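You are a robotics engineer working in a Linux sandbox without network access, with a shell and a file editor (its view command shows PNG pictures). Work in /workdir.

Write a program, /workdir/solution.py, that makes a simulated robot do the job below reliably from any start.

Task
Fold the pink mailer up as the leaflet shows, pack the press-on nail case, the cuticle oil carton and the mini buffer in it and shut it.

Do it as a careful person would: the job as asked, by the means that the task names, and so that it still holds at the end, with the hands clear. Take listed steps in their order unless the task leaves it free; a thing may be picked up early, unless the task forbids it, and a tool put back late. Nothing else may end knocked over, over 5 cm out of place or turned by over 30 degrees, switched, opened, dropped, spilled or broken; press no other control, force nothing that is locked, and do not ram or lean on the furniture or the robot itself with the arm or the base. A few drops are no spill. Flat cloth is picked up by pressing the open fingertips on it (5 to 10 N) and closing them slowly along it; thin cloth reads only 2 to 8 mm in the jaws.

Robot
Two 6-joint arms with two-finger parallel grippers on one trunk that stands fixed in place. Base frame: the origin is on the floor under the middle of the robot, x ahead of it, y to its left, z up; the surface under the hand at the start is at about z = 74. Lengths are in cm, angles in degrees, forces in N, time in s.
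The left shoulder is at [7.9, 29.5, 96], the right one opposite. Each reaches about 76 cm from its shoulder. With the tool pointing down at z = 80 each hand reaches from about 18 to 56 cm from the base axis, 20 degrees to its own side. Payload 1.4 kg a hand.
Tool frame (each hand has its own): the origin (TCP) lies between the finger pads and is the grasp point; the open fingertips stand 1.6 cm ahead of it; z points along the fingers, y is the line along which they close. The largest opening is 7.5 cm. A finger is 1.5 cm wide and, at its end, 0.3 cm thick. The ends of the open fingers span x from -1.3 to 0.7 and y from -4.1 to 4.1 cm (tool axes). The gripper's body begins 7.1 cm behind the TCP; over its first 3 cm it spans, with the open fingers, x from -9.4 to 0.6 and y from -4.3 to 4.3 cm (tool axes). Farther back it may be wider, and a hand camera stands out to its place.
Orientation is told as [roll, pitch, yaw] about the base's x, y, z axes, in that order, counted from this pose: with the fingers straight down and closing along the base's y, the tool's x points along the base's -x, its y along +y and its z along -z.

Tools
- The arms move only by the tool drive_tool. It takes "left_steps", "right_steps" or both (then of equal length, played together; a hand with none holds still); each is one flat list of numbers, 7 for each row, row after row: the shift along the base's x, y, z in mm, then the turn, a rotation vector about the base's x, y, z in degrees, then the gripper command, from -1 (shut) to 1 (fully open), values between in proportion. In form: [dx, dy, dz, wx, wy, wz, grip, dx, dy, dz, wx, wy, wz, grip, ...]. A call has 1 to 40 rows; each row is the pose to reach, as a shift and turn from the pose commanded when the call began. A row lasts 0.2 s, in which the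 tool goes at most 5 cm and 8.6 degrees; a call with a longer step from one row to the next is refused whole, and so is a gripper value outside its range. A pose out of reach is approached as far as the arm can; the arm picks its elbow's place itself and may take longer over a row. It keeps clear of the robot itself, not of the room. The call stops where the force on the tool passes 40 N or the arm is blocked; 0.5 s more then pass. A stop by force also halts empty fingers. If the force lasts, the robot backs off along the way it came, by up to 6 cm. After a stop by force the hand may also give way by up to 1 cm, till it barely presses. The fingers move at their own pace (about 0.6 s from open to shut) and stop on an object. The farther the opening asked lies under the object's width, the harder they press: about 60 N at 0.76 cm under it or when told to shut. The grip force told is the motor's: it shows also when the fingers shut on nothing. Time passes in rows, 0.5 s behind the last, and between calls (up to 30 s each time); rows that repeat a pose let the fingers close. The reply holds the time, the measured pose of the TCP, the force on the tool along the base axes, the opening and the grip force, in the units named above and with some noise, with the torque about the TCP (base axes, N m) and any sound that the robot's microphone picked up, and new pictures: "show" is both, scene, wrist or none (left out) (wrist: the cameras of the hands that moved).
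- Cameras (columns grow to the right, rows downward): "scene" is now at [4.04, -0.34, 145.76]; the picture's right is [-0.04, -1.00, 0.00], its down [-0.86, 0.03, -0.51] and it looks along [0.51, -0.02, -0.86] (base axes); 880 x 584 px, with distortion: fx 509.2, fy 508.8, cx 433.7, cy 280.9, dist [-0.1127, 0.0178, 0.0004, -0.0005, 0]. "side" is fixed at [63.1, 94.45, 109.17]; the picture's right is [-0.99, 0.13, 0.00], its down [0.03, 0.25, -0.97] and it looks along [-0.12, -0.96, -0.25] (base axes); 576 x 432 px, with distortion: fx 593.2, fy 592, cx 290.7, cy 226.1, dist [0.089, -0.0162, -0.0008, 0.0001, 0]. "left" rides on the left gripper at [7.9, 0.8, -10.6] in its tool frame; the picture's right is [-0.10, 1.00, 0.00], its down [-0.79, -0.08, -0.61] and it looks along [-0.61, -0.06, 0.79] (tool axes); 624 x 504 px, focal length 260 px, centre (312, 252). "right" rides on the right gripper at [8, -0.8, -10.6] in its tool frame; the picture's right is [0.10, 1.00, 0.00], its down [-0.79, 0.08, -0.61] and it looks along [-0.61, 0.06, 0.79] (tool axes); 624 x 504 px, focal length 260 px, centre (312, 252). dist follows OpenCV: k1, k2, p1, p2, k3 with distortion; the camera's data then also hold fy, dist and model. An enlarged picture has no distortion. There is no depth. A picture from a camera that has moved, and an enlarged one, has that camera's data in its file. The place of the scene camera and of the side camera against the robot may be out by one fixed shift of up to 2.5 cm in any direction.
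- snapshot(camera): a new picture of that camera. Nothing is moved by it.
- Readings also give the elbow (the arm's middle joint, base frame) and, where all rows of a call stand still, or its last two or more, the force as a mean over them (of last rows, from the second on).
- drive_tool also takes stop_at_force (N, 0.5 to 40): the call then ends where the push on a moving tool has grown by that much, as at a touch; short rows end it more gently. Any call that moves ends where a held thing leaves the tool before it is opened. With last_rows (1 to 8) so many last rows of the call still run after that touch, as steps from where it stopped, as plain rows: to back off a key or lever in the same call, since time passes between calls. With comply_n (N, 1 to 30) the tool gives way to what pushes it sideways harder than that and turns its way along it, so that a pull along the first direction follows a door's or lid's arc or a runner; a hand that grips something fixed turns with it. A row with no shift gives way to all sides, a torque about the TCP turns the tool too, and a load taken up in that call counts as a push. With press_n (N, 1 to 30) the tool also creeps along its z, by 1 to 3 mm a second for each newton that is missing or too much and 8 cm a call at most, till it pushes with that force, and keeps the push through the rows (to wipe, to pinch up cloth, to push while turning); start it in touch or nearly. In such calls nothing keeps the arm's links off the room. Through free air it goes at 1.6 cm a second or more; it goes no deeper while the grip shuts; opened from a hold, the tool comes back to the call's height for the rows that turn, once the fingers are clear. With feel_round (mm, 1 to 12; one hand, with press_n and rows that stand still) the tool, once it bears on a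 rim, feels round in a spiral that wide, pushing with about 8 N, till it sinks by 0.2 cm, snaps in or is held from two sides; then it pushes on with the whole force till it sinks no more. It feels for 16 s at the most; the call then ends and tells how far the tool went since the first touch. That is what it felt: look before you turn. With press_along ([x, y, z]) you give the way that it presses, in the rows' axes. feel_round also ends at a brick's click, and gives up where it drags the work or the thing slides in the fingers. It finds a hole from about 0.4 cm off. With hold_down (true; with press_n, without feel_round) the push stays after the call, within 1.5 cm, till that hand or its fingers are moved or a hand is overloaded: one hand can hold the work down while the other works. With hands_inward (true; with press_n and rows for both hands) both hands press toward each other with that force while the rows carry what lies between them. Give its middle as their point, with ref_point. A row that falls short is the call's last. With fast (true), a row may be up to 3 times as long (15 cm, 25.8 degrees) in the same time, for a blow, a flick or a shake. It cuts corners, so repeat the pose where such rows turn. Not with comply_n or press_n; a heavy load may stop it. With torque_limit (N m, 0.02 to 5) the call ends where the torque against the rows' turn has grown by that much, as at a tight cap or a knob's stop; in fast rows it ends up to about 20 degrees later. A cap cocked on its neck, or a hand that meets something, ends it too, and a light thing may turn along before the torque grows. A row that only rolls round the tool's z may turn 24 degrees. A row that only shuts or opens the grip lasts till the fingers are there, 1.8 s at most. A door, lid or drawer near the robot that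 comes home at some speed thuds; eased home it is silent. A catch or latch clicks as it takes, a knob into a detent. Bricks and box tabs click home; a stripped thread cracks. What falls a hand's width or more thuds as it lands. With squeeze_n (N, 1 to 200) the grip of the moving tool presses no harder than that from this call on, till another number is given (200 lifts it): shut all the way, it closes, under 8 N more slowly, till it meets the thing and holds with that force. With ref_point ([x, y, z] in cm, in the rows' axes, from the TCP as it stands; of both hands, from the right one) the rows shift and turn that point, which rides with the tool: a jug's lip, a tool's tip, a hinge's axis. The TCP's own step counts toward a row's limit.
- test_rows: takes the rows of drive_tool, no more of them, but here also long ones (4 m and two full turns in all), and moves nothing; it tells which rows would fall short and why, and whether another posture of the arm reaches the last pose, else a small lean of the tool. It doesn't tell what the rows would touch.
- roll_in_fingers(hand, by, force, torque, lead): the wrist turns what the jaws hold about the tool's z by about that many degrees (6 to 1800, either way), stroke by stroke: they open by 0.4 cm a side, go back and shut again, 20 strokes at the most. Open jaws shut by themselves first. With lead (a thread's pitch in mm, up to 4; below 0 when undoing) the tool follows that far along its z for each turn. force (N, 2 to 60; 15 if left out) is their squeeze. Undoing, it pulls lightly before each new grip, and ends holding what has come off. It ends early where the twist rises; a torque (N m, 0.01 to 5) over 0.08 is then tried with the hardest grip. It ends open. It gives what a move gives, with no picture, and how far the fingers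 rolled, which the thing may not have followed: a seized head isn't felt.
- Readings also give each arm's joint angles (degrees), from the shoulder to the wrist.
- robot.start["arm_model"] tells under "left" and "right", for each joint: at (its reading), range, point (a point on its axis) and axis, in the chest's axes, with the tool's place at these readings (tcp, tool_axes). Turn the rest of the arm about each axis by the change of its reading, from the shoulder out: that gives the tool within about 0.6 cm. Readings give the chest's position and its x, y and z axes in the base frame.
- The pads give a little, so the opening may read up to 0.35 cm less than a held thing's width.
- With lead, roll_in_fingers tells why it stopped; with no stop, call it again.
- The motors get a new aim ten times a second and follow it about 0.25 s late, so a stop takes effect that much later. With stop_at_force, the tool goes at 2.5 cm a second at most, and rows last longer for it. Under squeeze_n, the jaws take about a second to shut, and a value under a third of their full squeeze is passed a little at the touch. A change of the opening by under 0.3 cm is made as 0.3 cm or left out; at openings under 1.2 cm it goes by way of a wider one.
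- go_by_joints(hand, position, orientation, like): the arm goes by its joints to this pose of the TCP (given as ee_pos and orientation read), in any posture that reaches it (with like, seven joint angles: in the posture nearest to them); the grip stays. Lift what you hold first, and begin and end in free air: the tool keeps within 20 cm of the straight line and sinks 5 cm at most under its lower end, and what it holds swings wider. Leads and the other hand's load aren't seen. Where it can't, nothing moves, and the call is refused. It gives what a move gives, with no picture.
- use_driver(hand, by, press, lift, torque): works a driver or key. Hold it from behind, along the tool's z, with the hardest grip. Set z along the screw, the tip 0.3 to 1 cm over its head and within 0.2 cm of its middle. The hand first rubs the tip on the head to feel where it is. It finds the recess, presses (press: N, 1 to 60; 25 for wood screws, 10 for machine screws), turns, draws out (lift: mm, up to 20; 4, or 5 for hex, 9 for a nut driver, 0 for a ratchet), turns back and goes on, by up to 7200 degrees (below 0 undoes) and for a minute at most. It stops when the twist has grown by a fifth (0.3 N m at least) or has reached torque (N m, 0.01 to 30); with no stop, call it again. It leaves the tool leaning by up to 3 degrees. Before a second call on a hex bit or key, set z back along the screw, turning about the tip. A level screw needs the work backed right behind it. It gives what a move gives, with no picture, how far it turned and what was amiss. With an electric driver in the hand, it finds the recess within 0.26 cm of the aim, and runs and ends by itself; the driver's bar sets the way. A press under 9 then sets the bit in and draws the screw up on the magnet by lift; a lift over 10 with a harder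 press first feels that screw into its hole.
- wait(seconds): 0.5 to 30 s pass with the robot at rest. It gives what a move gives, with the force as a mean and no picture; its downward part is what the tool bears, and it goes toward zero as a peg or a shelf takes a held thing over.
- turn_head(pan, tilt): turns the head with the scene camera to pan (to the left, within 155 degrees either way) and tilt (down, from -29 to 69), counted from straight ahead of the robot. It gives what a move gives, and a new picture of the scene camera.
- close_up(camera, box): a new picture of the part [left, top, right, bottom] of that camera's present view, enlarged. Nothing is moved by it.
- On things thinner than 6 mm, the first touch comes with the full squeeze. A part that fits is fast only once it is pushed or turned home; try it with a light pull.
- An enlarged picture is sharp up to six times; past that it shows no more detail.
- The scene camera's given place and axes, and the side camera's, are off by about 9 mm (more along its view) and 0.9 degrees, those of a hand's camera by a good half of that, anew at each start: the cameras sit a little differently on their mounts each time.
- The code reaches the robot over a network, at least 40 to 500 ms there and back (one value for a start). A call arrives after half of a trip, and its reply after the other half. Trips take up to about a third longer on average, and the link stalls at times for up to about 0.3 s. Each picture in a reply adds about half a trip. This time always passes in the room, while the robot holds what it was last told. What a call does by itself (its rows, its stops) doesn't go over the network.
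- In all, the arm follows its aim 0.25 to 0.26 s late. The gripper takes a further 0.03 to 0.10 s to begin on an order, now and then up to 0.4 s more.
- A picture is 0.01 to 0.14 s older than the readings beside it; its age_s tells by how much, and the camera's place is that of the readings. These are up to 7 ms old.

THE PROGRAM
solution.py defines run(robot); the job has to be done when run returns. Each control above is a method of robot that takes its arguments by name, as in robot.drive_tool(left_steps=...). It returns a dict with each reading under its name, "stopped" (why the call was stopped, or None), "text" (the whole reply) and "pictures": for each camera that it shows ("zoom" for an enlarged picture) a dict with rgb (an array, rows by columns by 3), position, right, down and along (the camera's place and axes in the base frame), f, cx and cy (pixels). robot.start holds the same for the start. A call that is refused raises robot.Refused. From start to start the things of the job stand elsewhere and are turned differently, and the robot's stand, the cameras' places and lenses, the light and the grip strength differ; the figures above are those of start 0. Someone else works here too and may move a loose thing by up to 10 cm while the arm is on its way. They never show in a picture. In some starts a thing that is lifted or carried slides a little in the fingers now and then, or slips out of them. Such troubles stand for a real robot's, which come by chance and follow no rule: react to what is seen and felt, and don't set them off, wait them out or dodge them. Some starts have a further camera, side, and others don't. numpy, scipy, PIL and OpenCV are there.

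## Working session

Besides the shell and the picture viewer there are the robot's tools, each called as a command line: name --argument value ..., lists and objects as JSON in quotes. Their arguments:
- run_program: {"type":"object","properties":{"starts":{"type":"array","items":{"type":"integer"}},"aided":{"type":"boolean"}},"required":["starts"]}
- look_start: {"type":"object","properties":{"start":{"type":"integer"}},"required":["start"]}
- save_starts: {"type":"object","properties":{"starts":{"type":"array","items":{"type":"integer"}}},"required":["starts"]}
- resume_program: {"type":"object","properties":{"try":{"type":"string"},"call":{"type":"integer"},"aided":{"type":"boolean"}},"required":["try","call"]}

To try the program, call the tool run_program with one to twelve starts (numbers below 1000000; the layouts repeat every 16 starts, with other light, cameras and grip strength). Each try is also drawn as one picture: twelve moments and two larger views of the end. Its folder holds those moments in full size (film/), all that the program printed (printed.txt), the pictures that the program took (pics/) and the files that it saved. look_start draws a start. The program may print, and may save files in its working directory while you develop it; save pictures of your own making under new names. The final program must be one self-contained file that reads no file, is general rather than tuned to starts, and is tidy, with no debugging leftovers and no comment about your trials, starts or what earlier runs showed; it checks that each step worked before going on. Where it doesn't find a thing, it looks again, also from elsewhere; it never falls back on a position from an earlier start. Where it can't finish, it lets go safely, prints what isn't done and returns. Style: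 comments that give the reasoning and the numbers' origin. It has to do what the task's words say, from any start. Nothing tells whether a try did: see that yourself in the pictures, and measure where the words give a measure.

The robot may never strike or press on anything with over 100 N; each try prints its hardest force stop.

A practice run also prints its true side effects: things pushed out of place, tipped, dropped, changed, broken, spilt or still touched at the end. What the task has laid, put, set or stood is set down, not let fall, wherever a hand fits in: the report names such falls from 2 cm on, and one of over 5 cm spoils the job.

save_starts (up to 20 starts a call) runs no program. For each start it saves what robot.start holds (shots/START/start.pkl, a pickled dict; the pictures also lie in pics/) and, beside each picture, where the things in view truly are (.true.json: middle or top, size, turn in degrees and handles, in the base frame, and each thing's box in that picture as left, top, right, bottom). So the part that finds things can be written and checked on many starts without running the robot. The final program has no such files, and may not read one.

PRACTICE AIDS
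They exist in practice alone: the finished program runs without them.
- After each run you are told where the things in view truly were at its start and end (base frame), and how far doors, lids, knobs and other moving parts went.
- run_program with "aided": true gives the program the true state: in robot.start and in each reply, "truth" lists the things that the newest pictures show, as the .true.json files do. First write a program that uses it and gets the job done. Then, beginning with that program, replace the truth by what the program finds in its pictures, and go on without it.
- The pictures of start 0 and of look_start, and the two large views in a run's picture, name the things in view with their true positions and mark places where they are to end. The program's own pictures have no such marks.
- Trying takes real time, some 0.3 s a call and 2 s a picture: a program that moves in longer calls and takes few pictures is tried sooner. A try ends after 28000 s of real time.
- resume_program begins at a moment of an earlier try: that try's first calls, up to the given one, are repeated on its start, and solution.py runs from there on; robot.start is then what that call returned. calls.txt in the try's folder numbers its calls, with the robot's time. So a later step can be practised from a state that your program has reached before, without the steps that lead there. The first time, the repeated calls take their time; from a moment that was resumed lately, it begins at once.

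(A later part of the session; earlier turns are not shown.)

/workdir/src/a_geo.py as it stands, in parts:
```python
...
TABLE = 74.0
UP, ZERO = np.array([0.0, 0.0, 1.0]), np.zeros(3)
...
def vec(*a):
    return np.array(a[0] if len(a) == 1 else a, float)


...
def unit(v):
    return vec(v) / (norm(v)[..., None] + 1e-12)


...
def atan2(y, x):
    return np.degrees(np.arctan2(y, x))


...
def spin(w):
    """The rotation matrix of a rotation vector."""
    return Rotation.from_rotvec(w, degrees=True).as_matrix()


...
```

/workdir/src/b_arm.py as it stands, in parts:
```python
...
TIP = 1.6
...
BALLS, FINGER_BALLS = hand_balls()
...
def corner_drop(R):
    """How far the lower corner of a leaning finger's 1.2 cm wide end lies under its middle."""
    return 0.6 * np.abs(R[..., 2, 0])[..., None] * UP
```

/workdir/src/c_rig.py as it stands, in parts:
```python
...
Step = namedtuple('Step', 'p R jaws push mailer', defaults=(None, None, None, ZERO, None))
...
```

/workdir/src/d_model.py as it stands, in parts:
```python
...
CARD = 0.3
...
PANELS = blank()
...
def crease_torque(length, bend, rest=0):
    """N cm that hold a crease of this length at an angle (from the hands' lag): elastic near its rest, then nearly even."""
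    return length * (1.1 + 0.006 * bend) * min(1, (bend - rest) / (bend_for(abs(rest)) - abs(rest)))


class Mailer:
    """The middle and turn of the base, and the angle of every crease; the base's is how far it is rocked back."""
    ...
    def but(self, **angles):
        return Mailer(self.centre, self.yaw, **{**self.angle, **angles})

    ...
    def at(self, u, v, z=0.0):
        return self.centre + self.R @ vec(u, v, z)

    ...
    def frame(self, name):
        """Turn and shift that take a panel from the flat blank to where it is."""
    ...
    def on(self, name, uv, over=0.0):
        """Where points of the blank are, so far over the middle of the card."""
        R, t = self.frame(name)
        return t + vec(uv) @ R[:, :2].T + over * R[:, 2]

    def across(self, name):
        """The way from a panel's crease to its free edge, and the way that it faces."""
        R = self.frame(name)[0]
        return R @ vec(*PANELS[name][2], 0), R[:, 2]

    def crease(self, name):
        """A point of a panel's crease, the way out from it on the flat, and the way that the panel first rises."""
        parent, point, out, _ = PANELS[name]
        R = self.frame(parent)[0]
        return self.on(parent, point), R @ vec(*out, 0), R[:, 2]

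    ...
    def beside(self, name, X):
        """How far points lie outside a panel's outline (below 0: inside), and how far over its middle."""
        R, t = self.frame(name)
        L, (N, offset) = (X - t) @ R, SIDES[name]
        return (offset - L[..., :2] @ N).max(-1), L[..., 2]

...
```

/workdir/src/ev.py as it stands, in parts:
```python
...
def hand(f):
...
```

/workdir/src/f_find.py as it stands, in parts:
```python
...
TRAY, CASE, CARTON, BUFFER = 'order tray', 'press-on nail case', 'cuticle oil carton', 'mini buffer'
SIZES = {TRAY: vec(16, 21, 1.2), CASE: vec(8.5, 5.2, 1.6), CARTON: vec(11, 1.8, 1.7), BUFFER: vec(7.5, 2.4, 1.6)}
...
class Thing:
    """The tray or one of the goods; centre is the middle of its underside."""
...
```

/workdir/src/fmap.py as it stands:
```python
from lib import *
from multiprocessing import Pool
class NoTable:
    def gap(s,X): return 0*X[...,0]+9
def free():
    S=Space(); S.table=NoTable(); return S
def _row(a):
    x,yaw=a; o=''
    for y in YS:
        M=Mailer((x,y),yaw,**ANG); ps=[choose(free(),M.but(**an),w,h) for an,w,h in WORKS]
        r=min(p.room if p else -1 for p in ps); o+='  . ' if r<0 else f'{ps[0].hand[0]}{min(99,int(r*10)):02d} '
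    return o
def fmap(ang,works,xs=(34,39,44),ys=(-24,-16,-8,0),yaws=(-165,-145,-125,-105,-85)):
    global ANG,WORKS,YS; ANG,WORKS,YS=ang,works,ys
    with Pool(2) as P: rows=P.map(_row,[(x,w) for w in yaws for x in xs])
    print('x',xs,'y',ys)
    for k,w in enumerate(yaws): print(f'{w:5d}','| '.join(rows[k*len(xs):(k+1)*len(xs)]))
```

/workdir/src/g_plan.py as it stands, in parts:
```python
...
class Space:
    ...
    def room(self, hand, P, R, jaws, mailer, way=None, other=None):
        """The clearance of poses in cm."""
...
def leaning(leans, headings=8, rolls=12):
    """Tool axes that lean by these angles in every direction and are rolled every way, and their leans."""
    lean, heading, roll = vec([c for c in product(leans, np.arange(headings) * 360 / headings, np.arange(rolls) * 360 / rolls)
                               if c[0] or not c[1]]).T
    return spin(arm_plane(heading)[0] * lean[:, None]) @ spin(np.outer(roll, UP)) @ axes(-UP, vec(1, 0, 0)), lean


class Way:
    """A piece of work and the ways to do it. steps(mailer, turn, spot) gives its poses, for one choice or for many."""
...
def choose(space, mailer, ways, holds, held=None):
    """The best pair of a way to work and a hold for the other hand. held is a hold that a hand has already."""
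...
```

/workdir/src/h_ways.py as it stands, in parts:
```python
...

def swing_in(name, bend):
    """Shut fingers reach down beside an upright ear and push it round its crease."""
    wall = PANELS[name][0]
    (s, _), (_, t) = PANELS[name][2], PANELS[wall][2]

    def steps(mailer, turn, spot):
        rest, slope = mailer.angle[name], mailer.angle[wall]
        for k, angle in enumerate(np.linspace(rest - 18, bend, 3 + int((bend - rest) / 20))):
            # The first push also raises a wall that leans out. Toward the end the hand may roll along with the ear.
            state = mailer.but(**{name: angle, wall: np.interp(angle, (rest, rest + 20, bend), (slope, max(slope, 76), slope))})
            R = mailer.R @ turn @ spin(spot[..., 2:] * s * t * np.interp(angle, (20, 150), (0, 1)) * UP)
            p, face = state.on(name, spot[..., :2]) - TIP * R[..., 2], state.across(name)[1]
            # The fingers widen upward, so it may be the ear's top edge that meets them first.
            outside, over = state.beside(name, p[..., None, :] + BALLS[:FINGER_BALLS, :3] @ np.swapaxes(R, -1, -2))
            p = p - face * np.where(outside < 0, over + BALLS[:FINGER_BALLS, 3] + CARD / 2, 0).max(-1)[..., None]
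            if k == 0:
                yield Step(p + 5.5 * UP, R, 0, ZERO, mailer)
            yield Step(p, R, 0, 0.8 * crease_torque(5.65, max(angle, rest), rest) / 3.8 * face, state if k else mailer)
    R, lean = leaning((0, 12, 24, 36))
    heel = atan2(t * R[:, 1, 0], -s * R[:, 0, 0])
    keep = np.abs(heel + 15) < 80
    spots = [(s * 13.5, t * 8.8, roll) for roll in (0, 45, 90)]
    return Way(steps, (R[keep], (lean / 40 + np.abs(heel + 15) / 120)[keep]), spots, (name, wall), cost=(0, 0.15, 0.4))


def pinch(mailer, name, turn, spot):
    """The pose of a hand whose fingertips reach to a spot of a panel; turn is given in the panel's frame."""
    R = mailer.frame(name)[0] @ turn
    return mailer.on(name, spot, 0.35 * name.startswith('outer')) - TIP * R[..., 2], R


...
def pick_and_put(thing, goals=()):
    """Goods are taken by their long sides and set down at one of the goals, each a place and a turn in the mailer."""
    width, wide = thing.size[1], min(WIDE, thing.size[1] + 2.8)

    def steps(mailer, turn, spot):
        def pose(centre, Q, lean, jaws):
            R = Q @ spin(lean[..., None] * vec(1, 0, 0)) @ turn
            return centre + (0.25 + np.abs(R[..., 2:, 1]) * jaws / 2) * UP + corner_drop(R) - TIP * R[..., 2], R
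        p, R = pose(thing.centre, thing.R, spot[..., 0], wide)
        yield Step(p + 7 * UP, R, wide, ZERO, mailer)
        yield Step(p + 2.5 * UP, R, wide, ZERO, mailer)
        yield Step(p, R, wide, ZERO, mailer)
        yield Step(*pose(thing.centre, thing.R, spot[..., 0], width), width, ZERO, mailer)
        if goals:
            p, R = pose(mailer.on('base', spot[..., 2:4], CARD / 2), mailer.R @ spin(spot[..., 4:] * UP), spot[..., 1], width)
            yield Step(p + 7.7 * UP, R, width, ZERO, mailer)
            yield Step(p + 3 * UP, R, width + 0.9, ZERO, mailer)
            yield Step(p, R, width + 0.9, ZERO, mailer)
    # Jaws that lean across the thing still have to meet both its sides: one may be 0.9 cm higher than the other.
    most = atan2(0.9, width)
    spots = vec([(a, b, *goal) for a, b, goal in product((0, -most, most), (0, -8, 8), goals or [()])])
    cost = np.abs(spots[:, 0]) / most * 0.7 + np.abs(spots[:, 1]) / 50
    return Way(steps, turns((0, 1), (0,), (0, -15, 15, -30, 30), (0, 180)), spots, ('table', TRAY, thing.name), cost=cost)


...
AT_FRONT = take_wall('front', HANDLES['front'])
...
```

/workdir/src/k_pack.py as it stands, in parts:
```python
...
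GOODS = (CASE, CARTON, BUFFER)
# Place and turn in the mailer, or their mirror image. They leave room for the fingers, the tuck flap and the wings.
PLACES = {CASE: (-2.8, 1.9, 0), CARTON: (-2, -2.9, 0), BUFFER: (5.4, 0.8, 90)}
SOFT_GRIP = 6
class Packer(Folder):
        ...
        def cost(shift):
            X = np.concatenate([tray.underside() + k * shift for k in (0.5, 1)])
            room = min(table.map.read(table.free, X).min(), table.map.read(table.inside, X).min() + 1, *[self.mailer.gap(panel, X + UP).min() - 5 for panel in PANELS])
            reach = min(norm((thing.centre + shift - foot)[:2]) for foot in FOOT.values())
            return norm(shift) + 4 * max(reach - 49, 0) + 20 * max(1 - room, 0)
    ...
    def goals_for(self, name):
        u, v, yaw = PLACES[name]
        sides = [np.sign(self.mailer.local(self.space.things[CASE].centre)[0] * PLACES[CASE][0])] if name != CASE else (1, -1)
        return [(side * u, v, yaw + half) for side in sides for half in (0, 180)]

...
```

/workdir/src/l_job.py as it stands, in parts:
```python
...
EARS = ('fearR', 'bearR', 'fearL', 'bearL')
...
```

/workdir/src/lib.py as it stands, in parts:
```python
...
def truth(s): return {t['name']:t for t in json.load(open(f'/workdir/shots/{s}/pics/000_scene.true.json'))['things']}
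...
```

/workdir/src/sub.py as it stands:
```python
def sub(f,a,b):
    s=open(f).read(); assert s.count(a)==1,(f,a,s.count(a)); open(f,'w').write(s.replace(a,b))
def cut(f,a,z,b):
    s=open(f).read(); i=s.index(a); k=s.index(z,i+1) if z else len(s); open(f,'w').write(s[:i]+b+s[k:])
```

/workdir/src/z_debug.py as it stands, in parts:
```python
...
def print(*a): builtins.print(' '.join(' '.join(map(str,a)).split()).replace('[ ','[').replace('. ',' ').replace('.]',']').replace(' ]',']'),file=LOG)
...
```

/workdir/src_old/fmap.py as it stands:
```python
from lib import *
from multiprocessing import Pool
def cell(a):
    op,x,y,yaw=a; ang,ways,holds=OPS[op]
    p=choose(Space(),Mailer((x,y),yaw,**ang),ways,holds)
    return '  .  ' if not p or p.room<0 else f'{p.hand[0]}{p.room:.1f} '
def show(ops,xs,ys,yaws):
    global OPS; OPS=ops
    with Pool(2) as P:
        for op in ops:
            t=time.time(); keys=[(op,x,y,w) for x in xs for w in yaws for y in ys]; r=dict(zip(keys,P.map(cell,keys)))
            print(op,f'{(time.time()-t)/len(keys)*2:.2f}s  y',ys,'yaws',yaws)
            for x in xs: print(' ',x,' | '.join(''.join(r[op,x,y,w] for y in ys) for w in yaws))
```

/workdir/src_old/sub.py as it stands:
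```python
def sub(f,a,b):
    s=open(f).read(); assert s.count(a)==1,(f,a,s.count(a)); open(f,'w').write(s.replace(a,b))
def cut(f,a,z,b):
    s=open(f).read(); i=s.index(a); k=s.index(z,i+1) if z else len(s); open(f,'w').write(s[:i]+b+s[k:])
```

```bash
cd /workdir/src; python3 - <<'E'
from sub import *
cut('h_ways.py','def swing_in','def pinch','''def swing_in(name, bend, loose=False):
    """Shut fingers reach down beside an upright ear and push it round its crease. A loose wall is one that nothing holds."""
    wall, radii = PANELS[name][0], BALLS[:FINGER_BALLS, 3]
    (s, _), (_, t) = PANELS[name][2], PANELS[wall][2]

    def against(state, R, spot):
        """The TCP's place when the fingers, which widen upward, touch the ear, and the spots of the blank that they nearly touch."""
        p, (Q, origin) = state.on(name, spot[..., :2]) - TIP * R[..., 2], state.frame(name)
        X = p[..., None, :] + BALLS[:FINGER_BALLS, :3] @ np.swapaxes(R, -1, -2)
        outside, over = state.beside(name, X)
        depth = np.where(outside < radii / 2, over + radii + CARD / 2, 0)
        most = depth.max(-1)[..., None]
        return p - most * Q[:, 2], np.where((depth > most - 0.15)[..., None], np.abs((X - origin) @ Q), np.nan)

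    def steps(mailer, turn, spot):
        rest, slope = mailer.angle[name], mailer.angle[wall]
        for angle in np.linspace(rest, bend, 2 + int((bend - rest) / 20)):
            # The first push also raises a wall that leans out. Later the hand may roll along with the ear.
            state = mailer.but(**{name: angle, wall: np.interp(angle, (rest, rest + 20, bend), (slope, max(slope, 72), max(slope, 50)))})
            R, face = mailer.R @ turn @ spin(spot[..., 2:] * s * t * np.interp(angle, (20, 150), (0, 1)) * UP), state.across(name)[1]
            p = against(state, R, spot)[0]
            p = p + np.maximum(TABLE + 1.2 - (p + TIP * R[..., 2] - corner_drop(R))[..., 2:], 0) * UP
            if angle == rest:
                start = p - 1.4 * unit(face * (1, 1, 0))
                yield Step(start - 6 * R[..., 2], R, 0, ZERO, mailer)
                yield Step(start, R, 0, ZERO, mailer)
            yield Step(p, R, 0, 0.8 * crease_torque(5.65, angle, rest) / 3.8 * face, state)
    R, lean = leaning((0, 14, 28, 42))
    heel = atan2(t * R[:, 1, 0], -s * R[:, 0, 0])
    keep = np.abs(heel + 25) < 90
    spots = [(s * 13.5, t * (7.8 if loose else 8.8), roll) for roll in (0, 45, 90)]
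    way = Way(steps, (R[keep], (lean / 40 + np.abs(heel + 15) / 120)[keep]), spots, (name, wall, 'table'), cost=(0, 0.15, 0.4))
    if loose:
        # The higher on the ear and the nearer to its crease the push, the more it is the wall that turns, until the ear jams.
        touched = against(Mailer(ZERO, 0, **{wall: 74, name: 15}), way.turn, way.spot)[1]
        way.cost = way.cost / 2 + 4 * np.nanmax((touched[..., 1] - 5.9) / np.maximum(touched[..., 0] - 9.5, 1), -1)
    return way


''')
sub('h_ways.py',"(0, -8, 8), goals","(0, -16, 16), goals")
sub('h_ways.py',"('table', TRAY, thing.name), cost=cost)","('table', *SIZES), cost=cost)")
sub('k_pack.py',"(-2.8, 1.9, 0), CARTON: (-2, -2.9, 0)","(-2.8, 1.5, 0), CARTON: (-2, -3.1, 0)")
E
python3 - <<'E'
from fmap import *
A=dict(front=80,back=57,lid=-62,wingR=92,wingL=92,fearR=80,fearL=80)
def say(pl):
    S=pl.steps(M); return f'{pl.hand[0]} {pl.way.spot[pl.i]} z{(M.R.T@S[-1].R)[:,2].round(1)} x{(M.R.T@S[0].R)[:,0].round(1)} cost{pl.way.cost[pl.i]:.1f}'
for pose in ((38,-11,-92),(36,-8,-85),(41,-12,-98)):
  for b in (57,38):
    M=Mailer(pose,pose[2],**{**A,'back':b})
    for e in EARS[1::2]:
        w=swing_in(e,155,True); p=choose(free(),M,[w],[AT_FRONT]); print(pose,b,e,p and (p.room.round(1),say(p)),w.cost.min().round(1))
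j=state('111_start2',469); S,M=j.space,j.mailer
for n in GOODS:
    T=truth(2)[n]; th=Thing(n,vec(*T['centre'][:2],74.4),T['yaw']); S.things[n]=th
    p=choose(S,M,[pick_and_put(th,j.goals_for(n))],[]); print(n,p.room.round(1),say(p)); g=p.way.spot[p.i]; S.things[n]=Thing(n,M.at(g[2],g[3],.3),M.yaw+g[4])
E
```

```text
(38, -11, -92) 57 bearR (np.float64(2.5), 'r [13.5  7.8  0. ] z[-0.5  0.  -0.9] x[-0.8 -0.5  0.4] cost3.2') 2.4
(38, -11, -92) 57 bearL (np.float64(2.5), 'l [-13.5   7.8   0. ] z[ 0.5 -0.  -0.9] x[ 0.8 -0.5  0.4] cost3.2') 2.4
(38, -11, -92) 38 bearR (np.float64(2.5), 'r [13.5  7.8  0. ] z[-0.5  0.  -0.9] x[-0.8 -0.5  0.4] cost3.2') 2.4
(38, -11, -92) 38 bearL (np.float64(2.5), 'l [-13.5   7.8   0. ] z[ 0.5 -0.  -0.9] x[ 0.8 -0.5  0.4] cost3.2') 2.4
(36, -8, -85) 57 bearR (np.float64(2.5), 'r [13.5  7.8  0. ] z[-0.5  0.  -0.9] x[-0.8 -0.5  0.4] cost3.2') 2.4
(36, -8, -85) 57 bearL (np.float64(2.5), 'l [-13.5   7.8   0. ] z[ 0.5 -0.  -0.9] x[ 0.8 -0.5  0.4] cost3.2') 2.4
(36, -8, -85) 38 bearR (np.float64(2.5), 'r [13.5  7.8  0. ] z[-0.5  0.  -0.9] x[-0.8 -0.5  0.4] cost3.2') 2.4
(36, -8, -85) 38 bearL (np.float64(2.5), 'l [-13.5   7.8   0. ] z[ 0.5 -0.  -0.9] x[ 0.8 -0.5  0.4] cost3.2') 2.4
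(41, -12, -98) 57 bearR (np.float64(2.5), 'r [13.5  7.8  0. ] z[-0.5  0.  -0.9] x[-0.8 -0.5  0.4] cost3.2') 2.4
(41, -12, -98) 57 bearL (np.float64(2.5), 'l [-13.5   7.8   0. ] z[ 0.3  0.3 -0.9] x[ 0.1 -0.9 -0.3] cost4.0') 2.4
(41, -12, -98) 38 bearR (np.float64(2.5), 'r [13.5  7.8  0. ] z[-0.5  0.  -0.9] x[-0.8 -0.5  0.4] cost3.2') 2.4
(41, -12, -98) 38 bearL (np.float64(2.5), 'l [-13.5   7.8   0. ] z[ 0.3  0.3 -0.9] x[ 0.1 -0.9 -0.3] cost4.0') 2.4
press-on nail case 1.1 l [ 0.  16.  -2.8  1.5  0. ] z[ 0.5  0.2 -0.8] x[-0.6 -0.6 -0.5] cost0.7
cuticle oil carton 1.8 l [  0.  -16.   -2.   -3.1   0. ] z[ 0.5 -0.2 -0.8] x[-0.6 -0.6 -0.5] cost0.7
mini buffer 2.0 l [  0.  -16.    5.4   0.8  90. ] z[ 0.2  0.5 -0.8] x[-0.6 -0.6 -0.5] cost0.7
```

```bash
cd /workdir/src; wc -l *.py; cat a_geo.py b_arm.py c_rig.py d_model.py
```

```text
    97 a_geo.py
   115 b_arm.py
   174 c_rig.py
   131 d_model.py
    25 dry.py
   228 e_see.py
    27 ev.py
   150 f_find.py
    17 fmap.py
   203 g_plan.py
   388 h_ways.py
   255 i_bench.py
   202 j_fold.py
   142 k_pack.py
   168 l_job.py
    60 lib.py
     4 sub.py
     6 sv.py
     2 t.py
     6 t2.py
    14 t3.py
    17 x1.py
    13 x2.py
   129 z_debug.py
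  2573 total
import re
from collections import namedtuple
from contextlib import suppress
from functools import partial
from itertools import islice, product

import cv2
import numpy as np
from scipy.optimize import least_squares
from scipy.spatial.transform import Rotation

# ---------------------------------------------------------------- geometry (cm, degrees, N)

TABLE = 74.0
UP, ZERO = np.array([0.0, 0.0, 1.0]), np.zeros(3)
HANDS = ('left', 'right')
OTHER = {'left': 'right', 'right': 'left'}


def vec(*a):
    return np.array(a[0] if len(a) == 1 else a, float)


def norm(v):
    return np.linalg.norm(v, axis=-1)


def unit(v):
    return vec(v) / (norm(v)[..., None] + 1e-12)


def dot(a, b):
    return (a * b).sum(-1)


def cos(deg):
    return np.cos(np.radians(deg))


def sin(deg):
    return np.sin(np.radians(deg))


def atan2(y, x):
    return np.degrees(np.arctan2(y, x))


def wrap(deg, period=360):
    return (deg + period / 2) % period - period / 2


def spin(w):
    """The rotation matrix of a rotation vector."""
    return Rotation.from_rotvec(w, degrees=True).as_matrix()


def rot(axis, deg):
    return spin(unit(axis) * deg)


def rotvec(R):
    return Rotation.from_matrix(R).as_rotvec(degrees=True)


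def axes(z, x):
    """Tool axes with the fingers along z and the camera's side as near to x as can be."""
    z = unit(z)
    x = unit(x - z * dot(x, z)[..., None])
    return np.stack([x, np.cross(z, x), z], -1)


def box_gap(X, low, high):
    """How far points lie outside a box (below 0: inside)."""
    off = np.maximum(low - X, X - high)
    return norm(np.maximum(off, 0)) + np.minimum(off.max(-1), 0)


def project(cam, P):
    P = np.atleast_2d(P) - cam['position']
    depth = P @ cam['along']
    x, y = P @ cam['right'] / depth, P @ cam['down'] / depth
    if 'dist' in cam:
        k1, k2, p1, p2, k3 = cam['dist']
        r = x * x + y * y
        k = 1 + k1 * r + k2 * r * r + k3 * r ** 3
        x, y = x * k + 2 * p1 * x * y + p2 * (r + 2 * x * x), y * k + p1 * (r + 2 * y * y) + 2 * p2 * x * y
    return np.stack([cam['f'] * x + cam['cx'], cam.get('fy', cam['f']) * y + cam['cy']], -1)


class Failed(Exception):
    """A step did not work; the text says which."""


class OutOfReach(Failed):
    """The robot would not take a hand as far as it was asked."""


# ---------------------------------------------------------------- the arms

# Link lengths and joint ranges as robot.start['arm_model'] gives them; the left arm mirrors the right.
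MIRROR = {'right': 1, 'left': -1}
FOOT = {'right': vec(6, -30, 96), 'left': vec(6, 30, 96)}
UPPER_ARM, FOREARM, FOREARM_BEND, WRIST = 26.4, 25.22, 13.76, 7.39
TCP_FROM_WRIST = vec(4.39, 0, 16.63)
RANGES = vec([(-148, 173), (-88, 118), (2, 175), (-88, 88), (2, 178), (-118, 118)])
STIFFNESS = vec(75, 75, 78, 12, 13, 12)  # N m a radian: the joints' torque over their lag while the hand presses
TIP = 1.6
WIDE = 7.5


def arm_plane(azimuth):
    """The way out from the shoulder, and the way across the arm's plane."""
    out = np.stack([cos(azimuth), sin(azimuth), 0 * azimuth], -1)
    return out, np.cross(UP, out)


def dipped(out, deg):
    return out * cos(deg)[..., None] - UP * sin(deg)[..., None]


def ik(hand, P, R):
    """Joint angles for TCP poses, the degrees left to the nearest limit, and shoulder, elbow and wrist joints."""
    wrist = P - R @ TCP_FROM_WRIST
    azimuth = atan2(wrist[..., 1] - FOOT[hand][1], wrist[..., 0] - FOOT[hand][0])
    out, across = arm_plane(azimuth)
    x, z = R[..., 0], R[..., 2]
    pitch = atan2(-z[..., 2], dot(z, out))
    swing = np.degrees(np.arcsin(np.clip(dot(z, across), -1, 1)))
    shoulder, knuckle = FOOT[hand] + 2 * out, wrist - WRIST * dipped(out, pitch)
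    span = norm(knuckle - shoulder)

    def angle_between(a, b, opposite):
        return np.degrees(np.arccos(np.clip((a * a + b * b - opposite ** 2) / (2 * a * b), -1, 1)))
    q2 = 90 - atan2((knuckle - shoulder)[..., 2], dot(knuckle - shoulder, out)) - angle_between(UPPER_ARM, span, FOREARM)
    q3 = 180 - angle_between(UPPER_ARM, FOREARM, span) + FOREARM_BEND
    x0, m = -dipped(out, pitch - 90), MIRROR[hand]
    q = np.stack([m * azimuth, q2, q3, pitch - q2 - q3 + 90, 90 - m * swing, m * atan2(dot(np.cross(x0, x), z), dot(x0, x))], -1)
    # A straight elbow is a limit too: a centimetre of reach left counts as 8 degrees.
    margin = np.minimum(np.minimum(q - RANGES[:, 0], RANGES[:, 1] - q).min(-1), 8 * (UPPER_ARM + FOREARM - span))
    return q, margin, (shoulder, shoulder + UPPER_ARM * dipped(out, q2 - 90), knuckle, wrist)


def fk(hand, q):
    m = MIRROR[hand]
    out, across = arm_plane(m * q[..., 0])
    forearm = q[..., 1] + q[..., 2] - 90
    pitch, swing, roll = forearm + q[..., 3], (m * (90 - q[..., 4]))[..., None], m * q[..., 5:]
    wrist = (FOOT[hand] + 2 * out + UPPER_ARM * dipped(out, q[..., 1] - 90)
             + FOREARM * dipped(out, forearm - FOREARM_BEND) + WRIST * dipped(out, pitch))
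    z, x0 = dipped(out, pitch) * cos(swing) + across * sin(swing), -dipped(out, pitch - 90)
    R = axes(z, x0 * cos(roll) + np.cross(z, x0) * sin(roll))
    return wrist + R @ TCP_FROM_WRIST, R


def levers(hand, q):
    """How far the fingertips move for a turn of each joint, in metres a radian."""
    P, R = fk(hand, q[..., None, :] + 0.1 * np.eye(7, 6))
    tips = P + TIP * R[..., 2]
    return (tips[..., :6, :] - tips[..., 6:, :]) / 100 / np.radians(0.1)


def give(hand, q, push):
    """By how many degrees the joints yield when the fingertips push with a force."""
    return np.degrees(dot(levers(hand, q), push[..., None, :]) / STIFFNESS)


def push_for(hand, q, lag):
    """The force under which the fingertips lag so far behind their aim."""
    L = levers(hand, q)
    return np.linalg.solve(100 * L.T / STIFFNESS @ L + 0.01 * np.eye(3), lag)


def hand_balls():
    """Balls that fill a hand, as the pictures show it: x, y, z, radius, and the side to which each opens."""
    # A finger is a plate that widens at 45 degrees away from the camera, toward its 'heel', and thickens to 2.4 cm.
    # Along its rim the balls lie so close that no card fits between them.
    plate = [(.4, 1.4), (.35, .6), (.25, -.35), (.15, -1.45), (0, -2.9), (-.4, -4.9),
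             (-.45, 1.4), (-.95, .85), (-1.5, .2), (-2.15, -.55), (-2.85, -1.35), (-3.55, -2.3), (-4.6, -3.5), (-6.4, -4.7), (-8.6, -5.4),
             (-1.7, -2.4), (-2.6, -4.4)]
    radii = np.interp([-z for _, z in plate], (-1.6, 1.2, 5.5), (.18, .38, 1.2))
    balls = [(x, s * r, z, r, s) for (x, z), r in zip(plate, radii) for s in (-1, 1)]
    fingers = len(balls)
    balls += [(x, y, -7.5, 1.4, 0) for x in (-.7, -3.3, -5.9, -8.5) for y in (-3, -1, 1, 3)]
    balls += [(-4.4, 0, z, 3, 0) for z in (-10.5, -13, -15.5, -18)]
    balls += [(8.5, 0, -12, 2.3, 0), (5, 0, -12.4, .9, 0), (3, 0, -12.4, .9, 0), (1, 0, -12.4, .9, 0)]
    return vec(balls), fingers


BALLS, FINGER_BALLS = hand_balls()


def body(hand, P, R, opening):
    """Middles and radii of balls that fill hand and arm, and the degrees left to the joints' limits."""
    _, margin, (shoulder, elbow, knuckle, wrist) = ik(hand, P, R)
    local = BALLS[:, :3] + (np.asarray(opening)[..., None] * BALLS[:, 4] / 2)[..., None] * vec(0, 1, 0)
    back = unit(np.cross(wrist - knuckle, np.cross(UP, wrist - FOOT[hand])))
    arm = [wrist + 5.5 * back, knuckle + 4 * back] + [knuckle + (elbow - knuckle) * k for k in np.linspace(0, 1, 6)]
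    arm.append((shoulder + elbow) / 2)
    X = np.concatenate([P[..., None, :] + local @ np.swapaxes(R, -1, -2), np.stack(arm, -2)], -2)
    return X, np.r_[BALLS[:, 3], 3.8, 3.4, 4.2, 4.2, 4.4, 4.6, 5, 5.5, 5.5], margin


def fingertip(R, opening, toward):
    """From the TCP to the end of the gripping face of the finger that is farther toward a direction."""
    return R[..., 2] * TIP + R[..., 1] * (np.sign(dot(R[..., 1], toward)) * opening / 2)[..., None]


def corner_drop(R):
    """How far the lower corner of a leaning finger's 1.2 cm wide end lies under its middle."""
    return 0.6 * np.abs(R[..., 2, 0])[..., None] * UP


# ---------------------------------------------------------------- moving

# Friction stops each joint this far short of its aim (read off aim and arrival in free moves, less a sixth).
SLACK = vec(0.28, 1.15, 0.85, 1.1, 1.0, 0.9)
# A pose to reach (None keeps the last), the force of the fingertips there, and the mailer as it then is.
Step = namedtuple('Step', 'p R jaws push mailer', defaults=(None, None, None, ZERO, None))


def in_small_steps(steps):
    """The same path with a step about every millimetre."""
    path = [steps[0]]
    for a, b in zip(steps, steps[1:]):
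        turn, n = rotvec(b.R @ a.R.T), int(10 * norm(b.p - a.p)) + 1
        path += [Step(a.p + k * (b.p - a.p), spin(k * turn) @ a.R, a.jaws + k * (b.jaws - a.jaws), a.push + k * (b.push - a.push), b.mailer)
                 for k in np.arange(1, n + 1) / n]
    return path


class Hand:
    """What is known of one hand. Poses are true ones: readings put right by what its camera last saw."""

    def __init__(self, name, reading):
        self.name = name
        self.shift, self.turn = np.zeros(3), np.eye(3)
        self.mounts, self.fixes = [], np.zeros((0, 6))
        self.read(reading)
        self.jaws = self.opening
        self.resume()

    def read(self, reading):
        turned = Rotation.from_euler('xyz', reading[self.name + '_orientation'], degrees=True).as_matrix()
        self.raw = vec(reading[self.name + '_ee_pos']), turned @ np.diag([-1.0, 1.0, -1.0])
        self.opening = reading[self.name + '_opening']
        self.force = vec(reading[self.name + '_ft_force'])

    def resume(self):
        """After a stop the robot's aim is where the hand is."""
        self.joints, self.heading, self.push = ik(self.name, *self.raw)[0], np.zeros(6), ZERO

    def check_aim(self):
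        """Rows count from the last command, so an error in what that was would last. In free air it shows."""
        if norm(self.pose[0] - self.aim[0]) > 1:
            self.joints = ik(self.name, *self.raw)[0]

    @property
    def pose(self):
        return self.raw[0] + self.shift, self.turn @ self.raw[1]

    @property
    def aim(self):
        p, R = fk(self.name, self.joints)
        return p + self.shift, self.turn @ R

    def put_right(self, shift, turn):
        self.shift, self.turn = self.shift + shift, turn @ self.turn
        self.fixes = np.vstack([self.fixes, np.r_[self.shift, rotvec(self.turn) @ self.raw[1]]])

    def expect(self, R):
        """In a new posture the best guess is the mean of the errors so far; their turn rides with the tool."""
        mean = self.fixes.sum(0) / (len(self.fixes) + 0.3)
        self.shift, self.turn = mean[:3], spin(R @ mean[3:])

    def command(self, p, R, push):
        q = ik(self.name, p - self.shift, self.turn.T @ R)[0]
        self.heading = np.clip(self.heading + (q - self.joints) / 0.15, -1, 1)
        self.joints, self.push = q, push
        return self.commanded()

    def commanded(self):
        """Each joint is led by its slack and by what it yields to the push, so that the hand keeps its pose."""
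        q = self.joints + SLACK * self.heading + give(self.name, self.joints, self.push)
        # Where a wrist joint would pass its limit, the whole hand is shifted instead.
        (p, R), (_, Q) = fk(self.name, q), fk(self.name, np.r_[q[:3], np.clip(q[3:], RANGES[3:, 0] + 2, RANGES[3:, 1] - 2)])
        return p + TIP * (R - Q)[:, 2], Q


class Rig:
    """The robot's calls, and the newest readings."""

    def __init__(self, robot):
        self.robot = robot
        self.hands = {name: Hand(name, robot.start) for name in HANDS}
        self.clicks = 0

    def call(self, name, **args):
        try:
            reply = getattr(self.robot, name)(**args)
        except self.robot.Refused as refusal:
            for hand in self.hands.values():
                hand.resume()
            raise Failed(f'the robot refused a call: {refusal}') from refusal
        for hand in self.hands.values():
            if hand.name + '_ee_pos' in reply:
                hand.read(reply)
        self.clicks += sum(line.count('click') for line in reply['text'].splitlines() if 'heard' in line)
        return reply

    def picture(self, camera):
        return self.call('snapshot', camera=camera)['pictures'][camera]

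    def move(self, name, steps, stride=2.5, rest=0, **options):
        """Drive through steps, by stride cm a row at most; 3.5 N of push count as a centimetre."""
        hand = self.hands[name]
        rows = [(*hand.commanded(), 0, hand.joints, hand.heading, hand.push)]
        for step in steps:
            (p, R), push = hand.aim, hand.push
            shift, turn = (ZERO if step.p is None else step.p - p), (ZERO if step.R is None else rotvec(step.R @ R.T))
            hand.jaws = hand.jaws if step.jaws is None else step.jaws
            n = int(max(norm(shift + (step.push - push) / 3.5) / stride, norm(turn) / 7) - 1e-3) + 1
            for k in np.arange(1, n + 1) / n:
                (a, Ra), (b, Rb) = rows[-1][:2], hand.command(p + shift * k, spin(turn * k) @ R, push + (step.push - push) * k)
                w = rotvec(Rb @ Ra.T)
                parts = int(max(norm(b - a) / 4.9, norm(w) / 8.5)) + 1
                rows += [(a + (b - a) * j, spin(w * j) @ Ra, hand.jaws, hand.joints, hand.heading, hand.push) for j in np.arange(1, parts + 1) / parts]
        rows += rows[-1:] * rest
        for first in range(0, len(rows) - 1, 40):
            reply = self.drive(name, rows[first:first + 41], **options)
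            short = re.search(r'out of reach.*?\(row (\d+): (.*?);', reply['text'])
            if reply['stopped']:
                hand.resume()
                raise Failed(f"the {name} hand stopped: {reply['stopped']}")
            if short:
                p, R, _, hand.joints, hand.heading, hand.push = rows[first + int(short[1]) - 1]
                if 'meet' in short[2]:
                    # Right at the robot's guard the next move might be refused too.
                    away = vec(2, 0, 0) if 'body' in short[2] else vec(0, -2 * MIRROR[name], 0)
                    self.drive(name, [(p, R), (p + away, R, hand.jaws)])
                    hand.joints = hand.joints + ik(name, p + away, R)[0] - ik(name, p, R)[0]
                raise OutOfReach(f'the {name} hand fell short: {short[2]}')

    def drive(self, name, rows, **options):
        """One call, from the pose in the first row through the poses and openings in the others."""
        p0, R0 = rows[0][:2]
        numbers = [float(v) for p, R, jaws, *_ in rows[1:] for v in (*(10 * (p - p0)), *rotvec(R @ R0.T), np.clip(2 * jaws / WIDE - 1, -1, 1))]
        return self.call('drive_tool', **{name + '_steps': numbers}, **options)

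    def go(self, name, p=None, R=None, jaws=None, push=ZERO, **options):
        self.move(name, [Step(p, R, jaws, push)], **options)

    def follow(self, name, steps, pace=1.3, most=4.5):
        """Work along a path against a load that is only roughly known. Gives the mailer as far as it was bent.

        The aim gains a pace with each call, but in the direction that the path has where the lagging hand truly is.
        """
        hand, path = self.hands[name], in_small_steps(steps)
        P = vec([step.p for step in path])
        along = np.r_[0, np.cumsum(norm(np.diff(P, axis=0)))]
        tangents, i, lag, aside = unit(np.gradient(P, axis=0)), 0, 0.0, np.zeros(3)
        while along[-1] - along[i] > 0.25 and lag < most:
            k = min(np.searchsorted(along, along[i] + pace), len(P) - 1)
            push = path[k].push + push_for(name, hand.joints, lag * tangents[k] + aside)
            step = path[k]._replace(push=push, jaws=max(path[i].jaws, path[k].jaws))
            try:
                self.move(name, [step], stride=0.7)
            except OutOfReach:
                lag = most
            i += np.argmin(norm(P[i:k + 25] - hand.pose[0]))
            lag += max(along[k] - along[i], 0.3) if k == len(P) - 1 else along[k] - along[i]
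            aside += 0.6 * (P[i] - hand.pose[0])
            aside -= tangents[i] * (aside @ tangents[i])
            aside *= min(1, 2.5 / (norm(aside) + 1e-9))
        return path[i].mailer

    def settle(self, name, step, within=0.2, tries=2):
        """Add what the hand still lacks of a pose to its aim. More than friction explains is a touch, and is left."""
        hand = self.hands[name]
        for _ in range(tries):
            p, R = hand.pose
            error = rotvec(step.R @ R.T)
            if norm(step.p - p) > 1.3 or (norm(step.p - p) < within and norm(error) < 2.5):
                break
            self.go(name, hand.aim[0] + 0.9 * (step.p - p), spin(0.7 * error) @ hand.aim[1], push=hand.push)


# ---------------------------------------------------------------- the mailer

CARD = 0.3


def blank():
    """Panel -> (parent, a point of its crease, the way out from it, outline), measured on the flat blank.

    u runs to the right and v to the back, from the middle of the base.
    """
    def box(u0, u1, v0, v1):
        return [(u0, v0), (u1, v0), (u1, v1), (u0, v1)]
    tuck = [(-8.17, 23.6), (8.17, 23.6), (8.17, 27.3), (7.5, 28.65), (6.1, 29.3), (-6.1, 29.3), (-7.5, 28.65), (-8.17, 27.3)]
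    ear = [(9.5, 6.1), (14.95, 6.1), (14.95, 10.3), (12.35, 11.75), (9.5, 11.75)]
    wing = [(8.73 + 5.27 * k, 12.4 + 5.0 * k ** 1.8) for k in np.linspace(0, 1, 6)] + [(14, 21.1), (8.73, 23)]
    inner = [(16.82, -5.6), (22.85, -5.3), (22.85, 5.3), (16.82, 5.6)]
    panels = {'base': (None, (0, 0), (1, 0), box(-9.82, 9.82, -5.9, 5.9)),
              'front': ('base', (0, -5.9), (0, -1), box(-9.48, 9.48, -12.2, -5.9)),
              'back': ('base', (0, 5.9), (0, 1), box(-9.48, 9.48, 5.9, 12.2)),
              'lid': ('back', (0, 12.2), (0, 1), box(-8.73, 8.73, 12.2, 23.6)),
              'tuck': ('lid', (0, 23.6), (0, 1), tuck)}
    for side, s in (('R', 1), ('L', -1)):
        for name, parent, crease, outline in (('fear', 'front', 9.5, [(u, -v) for u, v in ear]), ('bear', 'back', 9.5, ear),
                                              ('wing', 'lid', 8.73, wing), ('outer', 'base', 9.82, box(9.82, 16.12, -5.9, 5.9)),
                                              ('top', 'outer' + side, 16.12, box(16.12, 16.82, -5.6, 5.6)),
                                              ('inner', 'top' + side, 16.82, inner)):
            panels[name + side] = parent, (s * crease, 0), (s, 0), [(s * u, v) for u, v in outline]
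    return panels


def half_planes(outline):
    """Inward normals and offsets of a convex outline's sides."""
    P = vec(outline)
    N = unit((np.roll(P, -1, 0) - P)[:, ::-1] * (-1, 1))
    N *= np.sign(dot(P.mean(0) - P, N))[:, None]
    return N.T, dot(P, N)


PANELS = blank()
SIDES = {name: half_planes(panel[3]) for name, panel in PANELS.items()}
SIGN = {'R': 1, 'L': -1}


def springs_back_to(bend):
    """The angle at which a crease rests after it was bent this far (a line through measured pairs)."""
    return 0.62 * max(bend - 14, 0)


def bend_for(rest):
    return rest / 0.62 + 14


def crease_torque(length, bend, rest=0):
    """N cm that hold a crease of this length at an angle (from the hands' lag): elastic near its rest, then nearly even."""
    return length * (1.1 + 0.006 * bend) * min(1, (bend - rest) / (bend_for(abs(rest)) - abs(rest)))


class Mailer:
    """The middle and turn of the base, and the angle of every crease; the base's is how far it is rocked back."""

    name = 'pink mailer'

    def __init__(self, centre, yaw, **angles):
        self.centre, self.yaw = vec(centre[0], centre[1], TABLE), yaw
        self.angle = {name: float(angles.get(name, 0)) for name in PANELS}
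        self.R = rot(UP, yaw)
        self.u, self.v = self.R[:, 0], self.R[:, 1]
        rocked = self.R @ rot((-1, 0, 0), self.angle['base'])
        self.frames = {'base': (rocked, self.at(0, 5.9, CARD / 2) - 5.9 * rocked[:, 1])}

    def but(self, **angles):
        return Mailer(self.centre, self.yaw, **{**self.angle, **angles})

    def settled(self):
        """A crease that seems to be open by less than can be measured lies flat."""
        return self.but(**{name: 0.0 for name, angle in self.angle.items() if abs(angle) < 7})

    def moved(self, centre, yaw):
        return Mailer(centre, yaw, **self.angle)

    def at(self, u, v, z=0.0):
        return self.centre + self.R @ vec(u, v, z)

    def local(self, p):
        return (p - self.centre) @ self.R

    def frame(self, name):
        """Turn and shift that take a panel from the flat blank to where it is."""
        if name not in self.frames:
            parent, crease, out, _ = PANELS[name]
            R, t = self.frame(parent)
            Q = R @ rot((out[1], -out[0], 0), self.angle[name])
            self.frames[name] = Q, t + (R - Q) @ vec(*crease, 0)
        return self.frames[name]

    def on(self, name, uv, over=0.0):
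        """Where points of the blank are, so far over the middle of the card."""
        R, t = self.frame(name)
        return t + vec(uv) @ R[:, :2].T + over * R[:, 2]

    def across(self, name):
        """The way from a panel's crease to its free edge, and the way that it faces."""
        R = self.frame(name)[0]
        return R @ vec(*PANELS[name][2], 0), R[:, 2]

    def crease(self, name):
        """A point of a panel's crease, the way out from it on the flat, and the way that the panel first rises."""
        parent, point, out, _ = PANELS[name]
        R = self.frame(parent)[0]
        return self.on(parent, point), R @ vec(*out, 0), R[:, 2]

    def outline(self, name):
        return self.on(name, PANELS[name][3])

    def shapes(self):
        return [self.outline(name) for name in PANELS]

    def rims(self):
        return np.concatenate([P + k * (np.roll(P, 1, 0) - P) for P in self.shapes() for k in (0, .25, .5, .75)])

    def beside(self, name, X):
        """How far points lie outside a panel's outline (below 0: inside), and how far over its middle."""
        R, t = self.frame(name)
        L, (N, offset) = (X - t) @ R, SIDES[name]
        return (offset - L[..., :2] @ N).max(-1), L[..., 2]

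    def gap(self, name, X):
        outside, over = self.beside(name, X)
        return np.hypot(np.maximum(outside, 0), over) - CARD / 2
```

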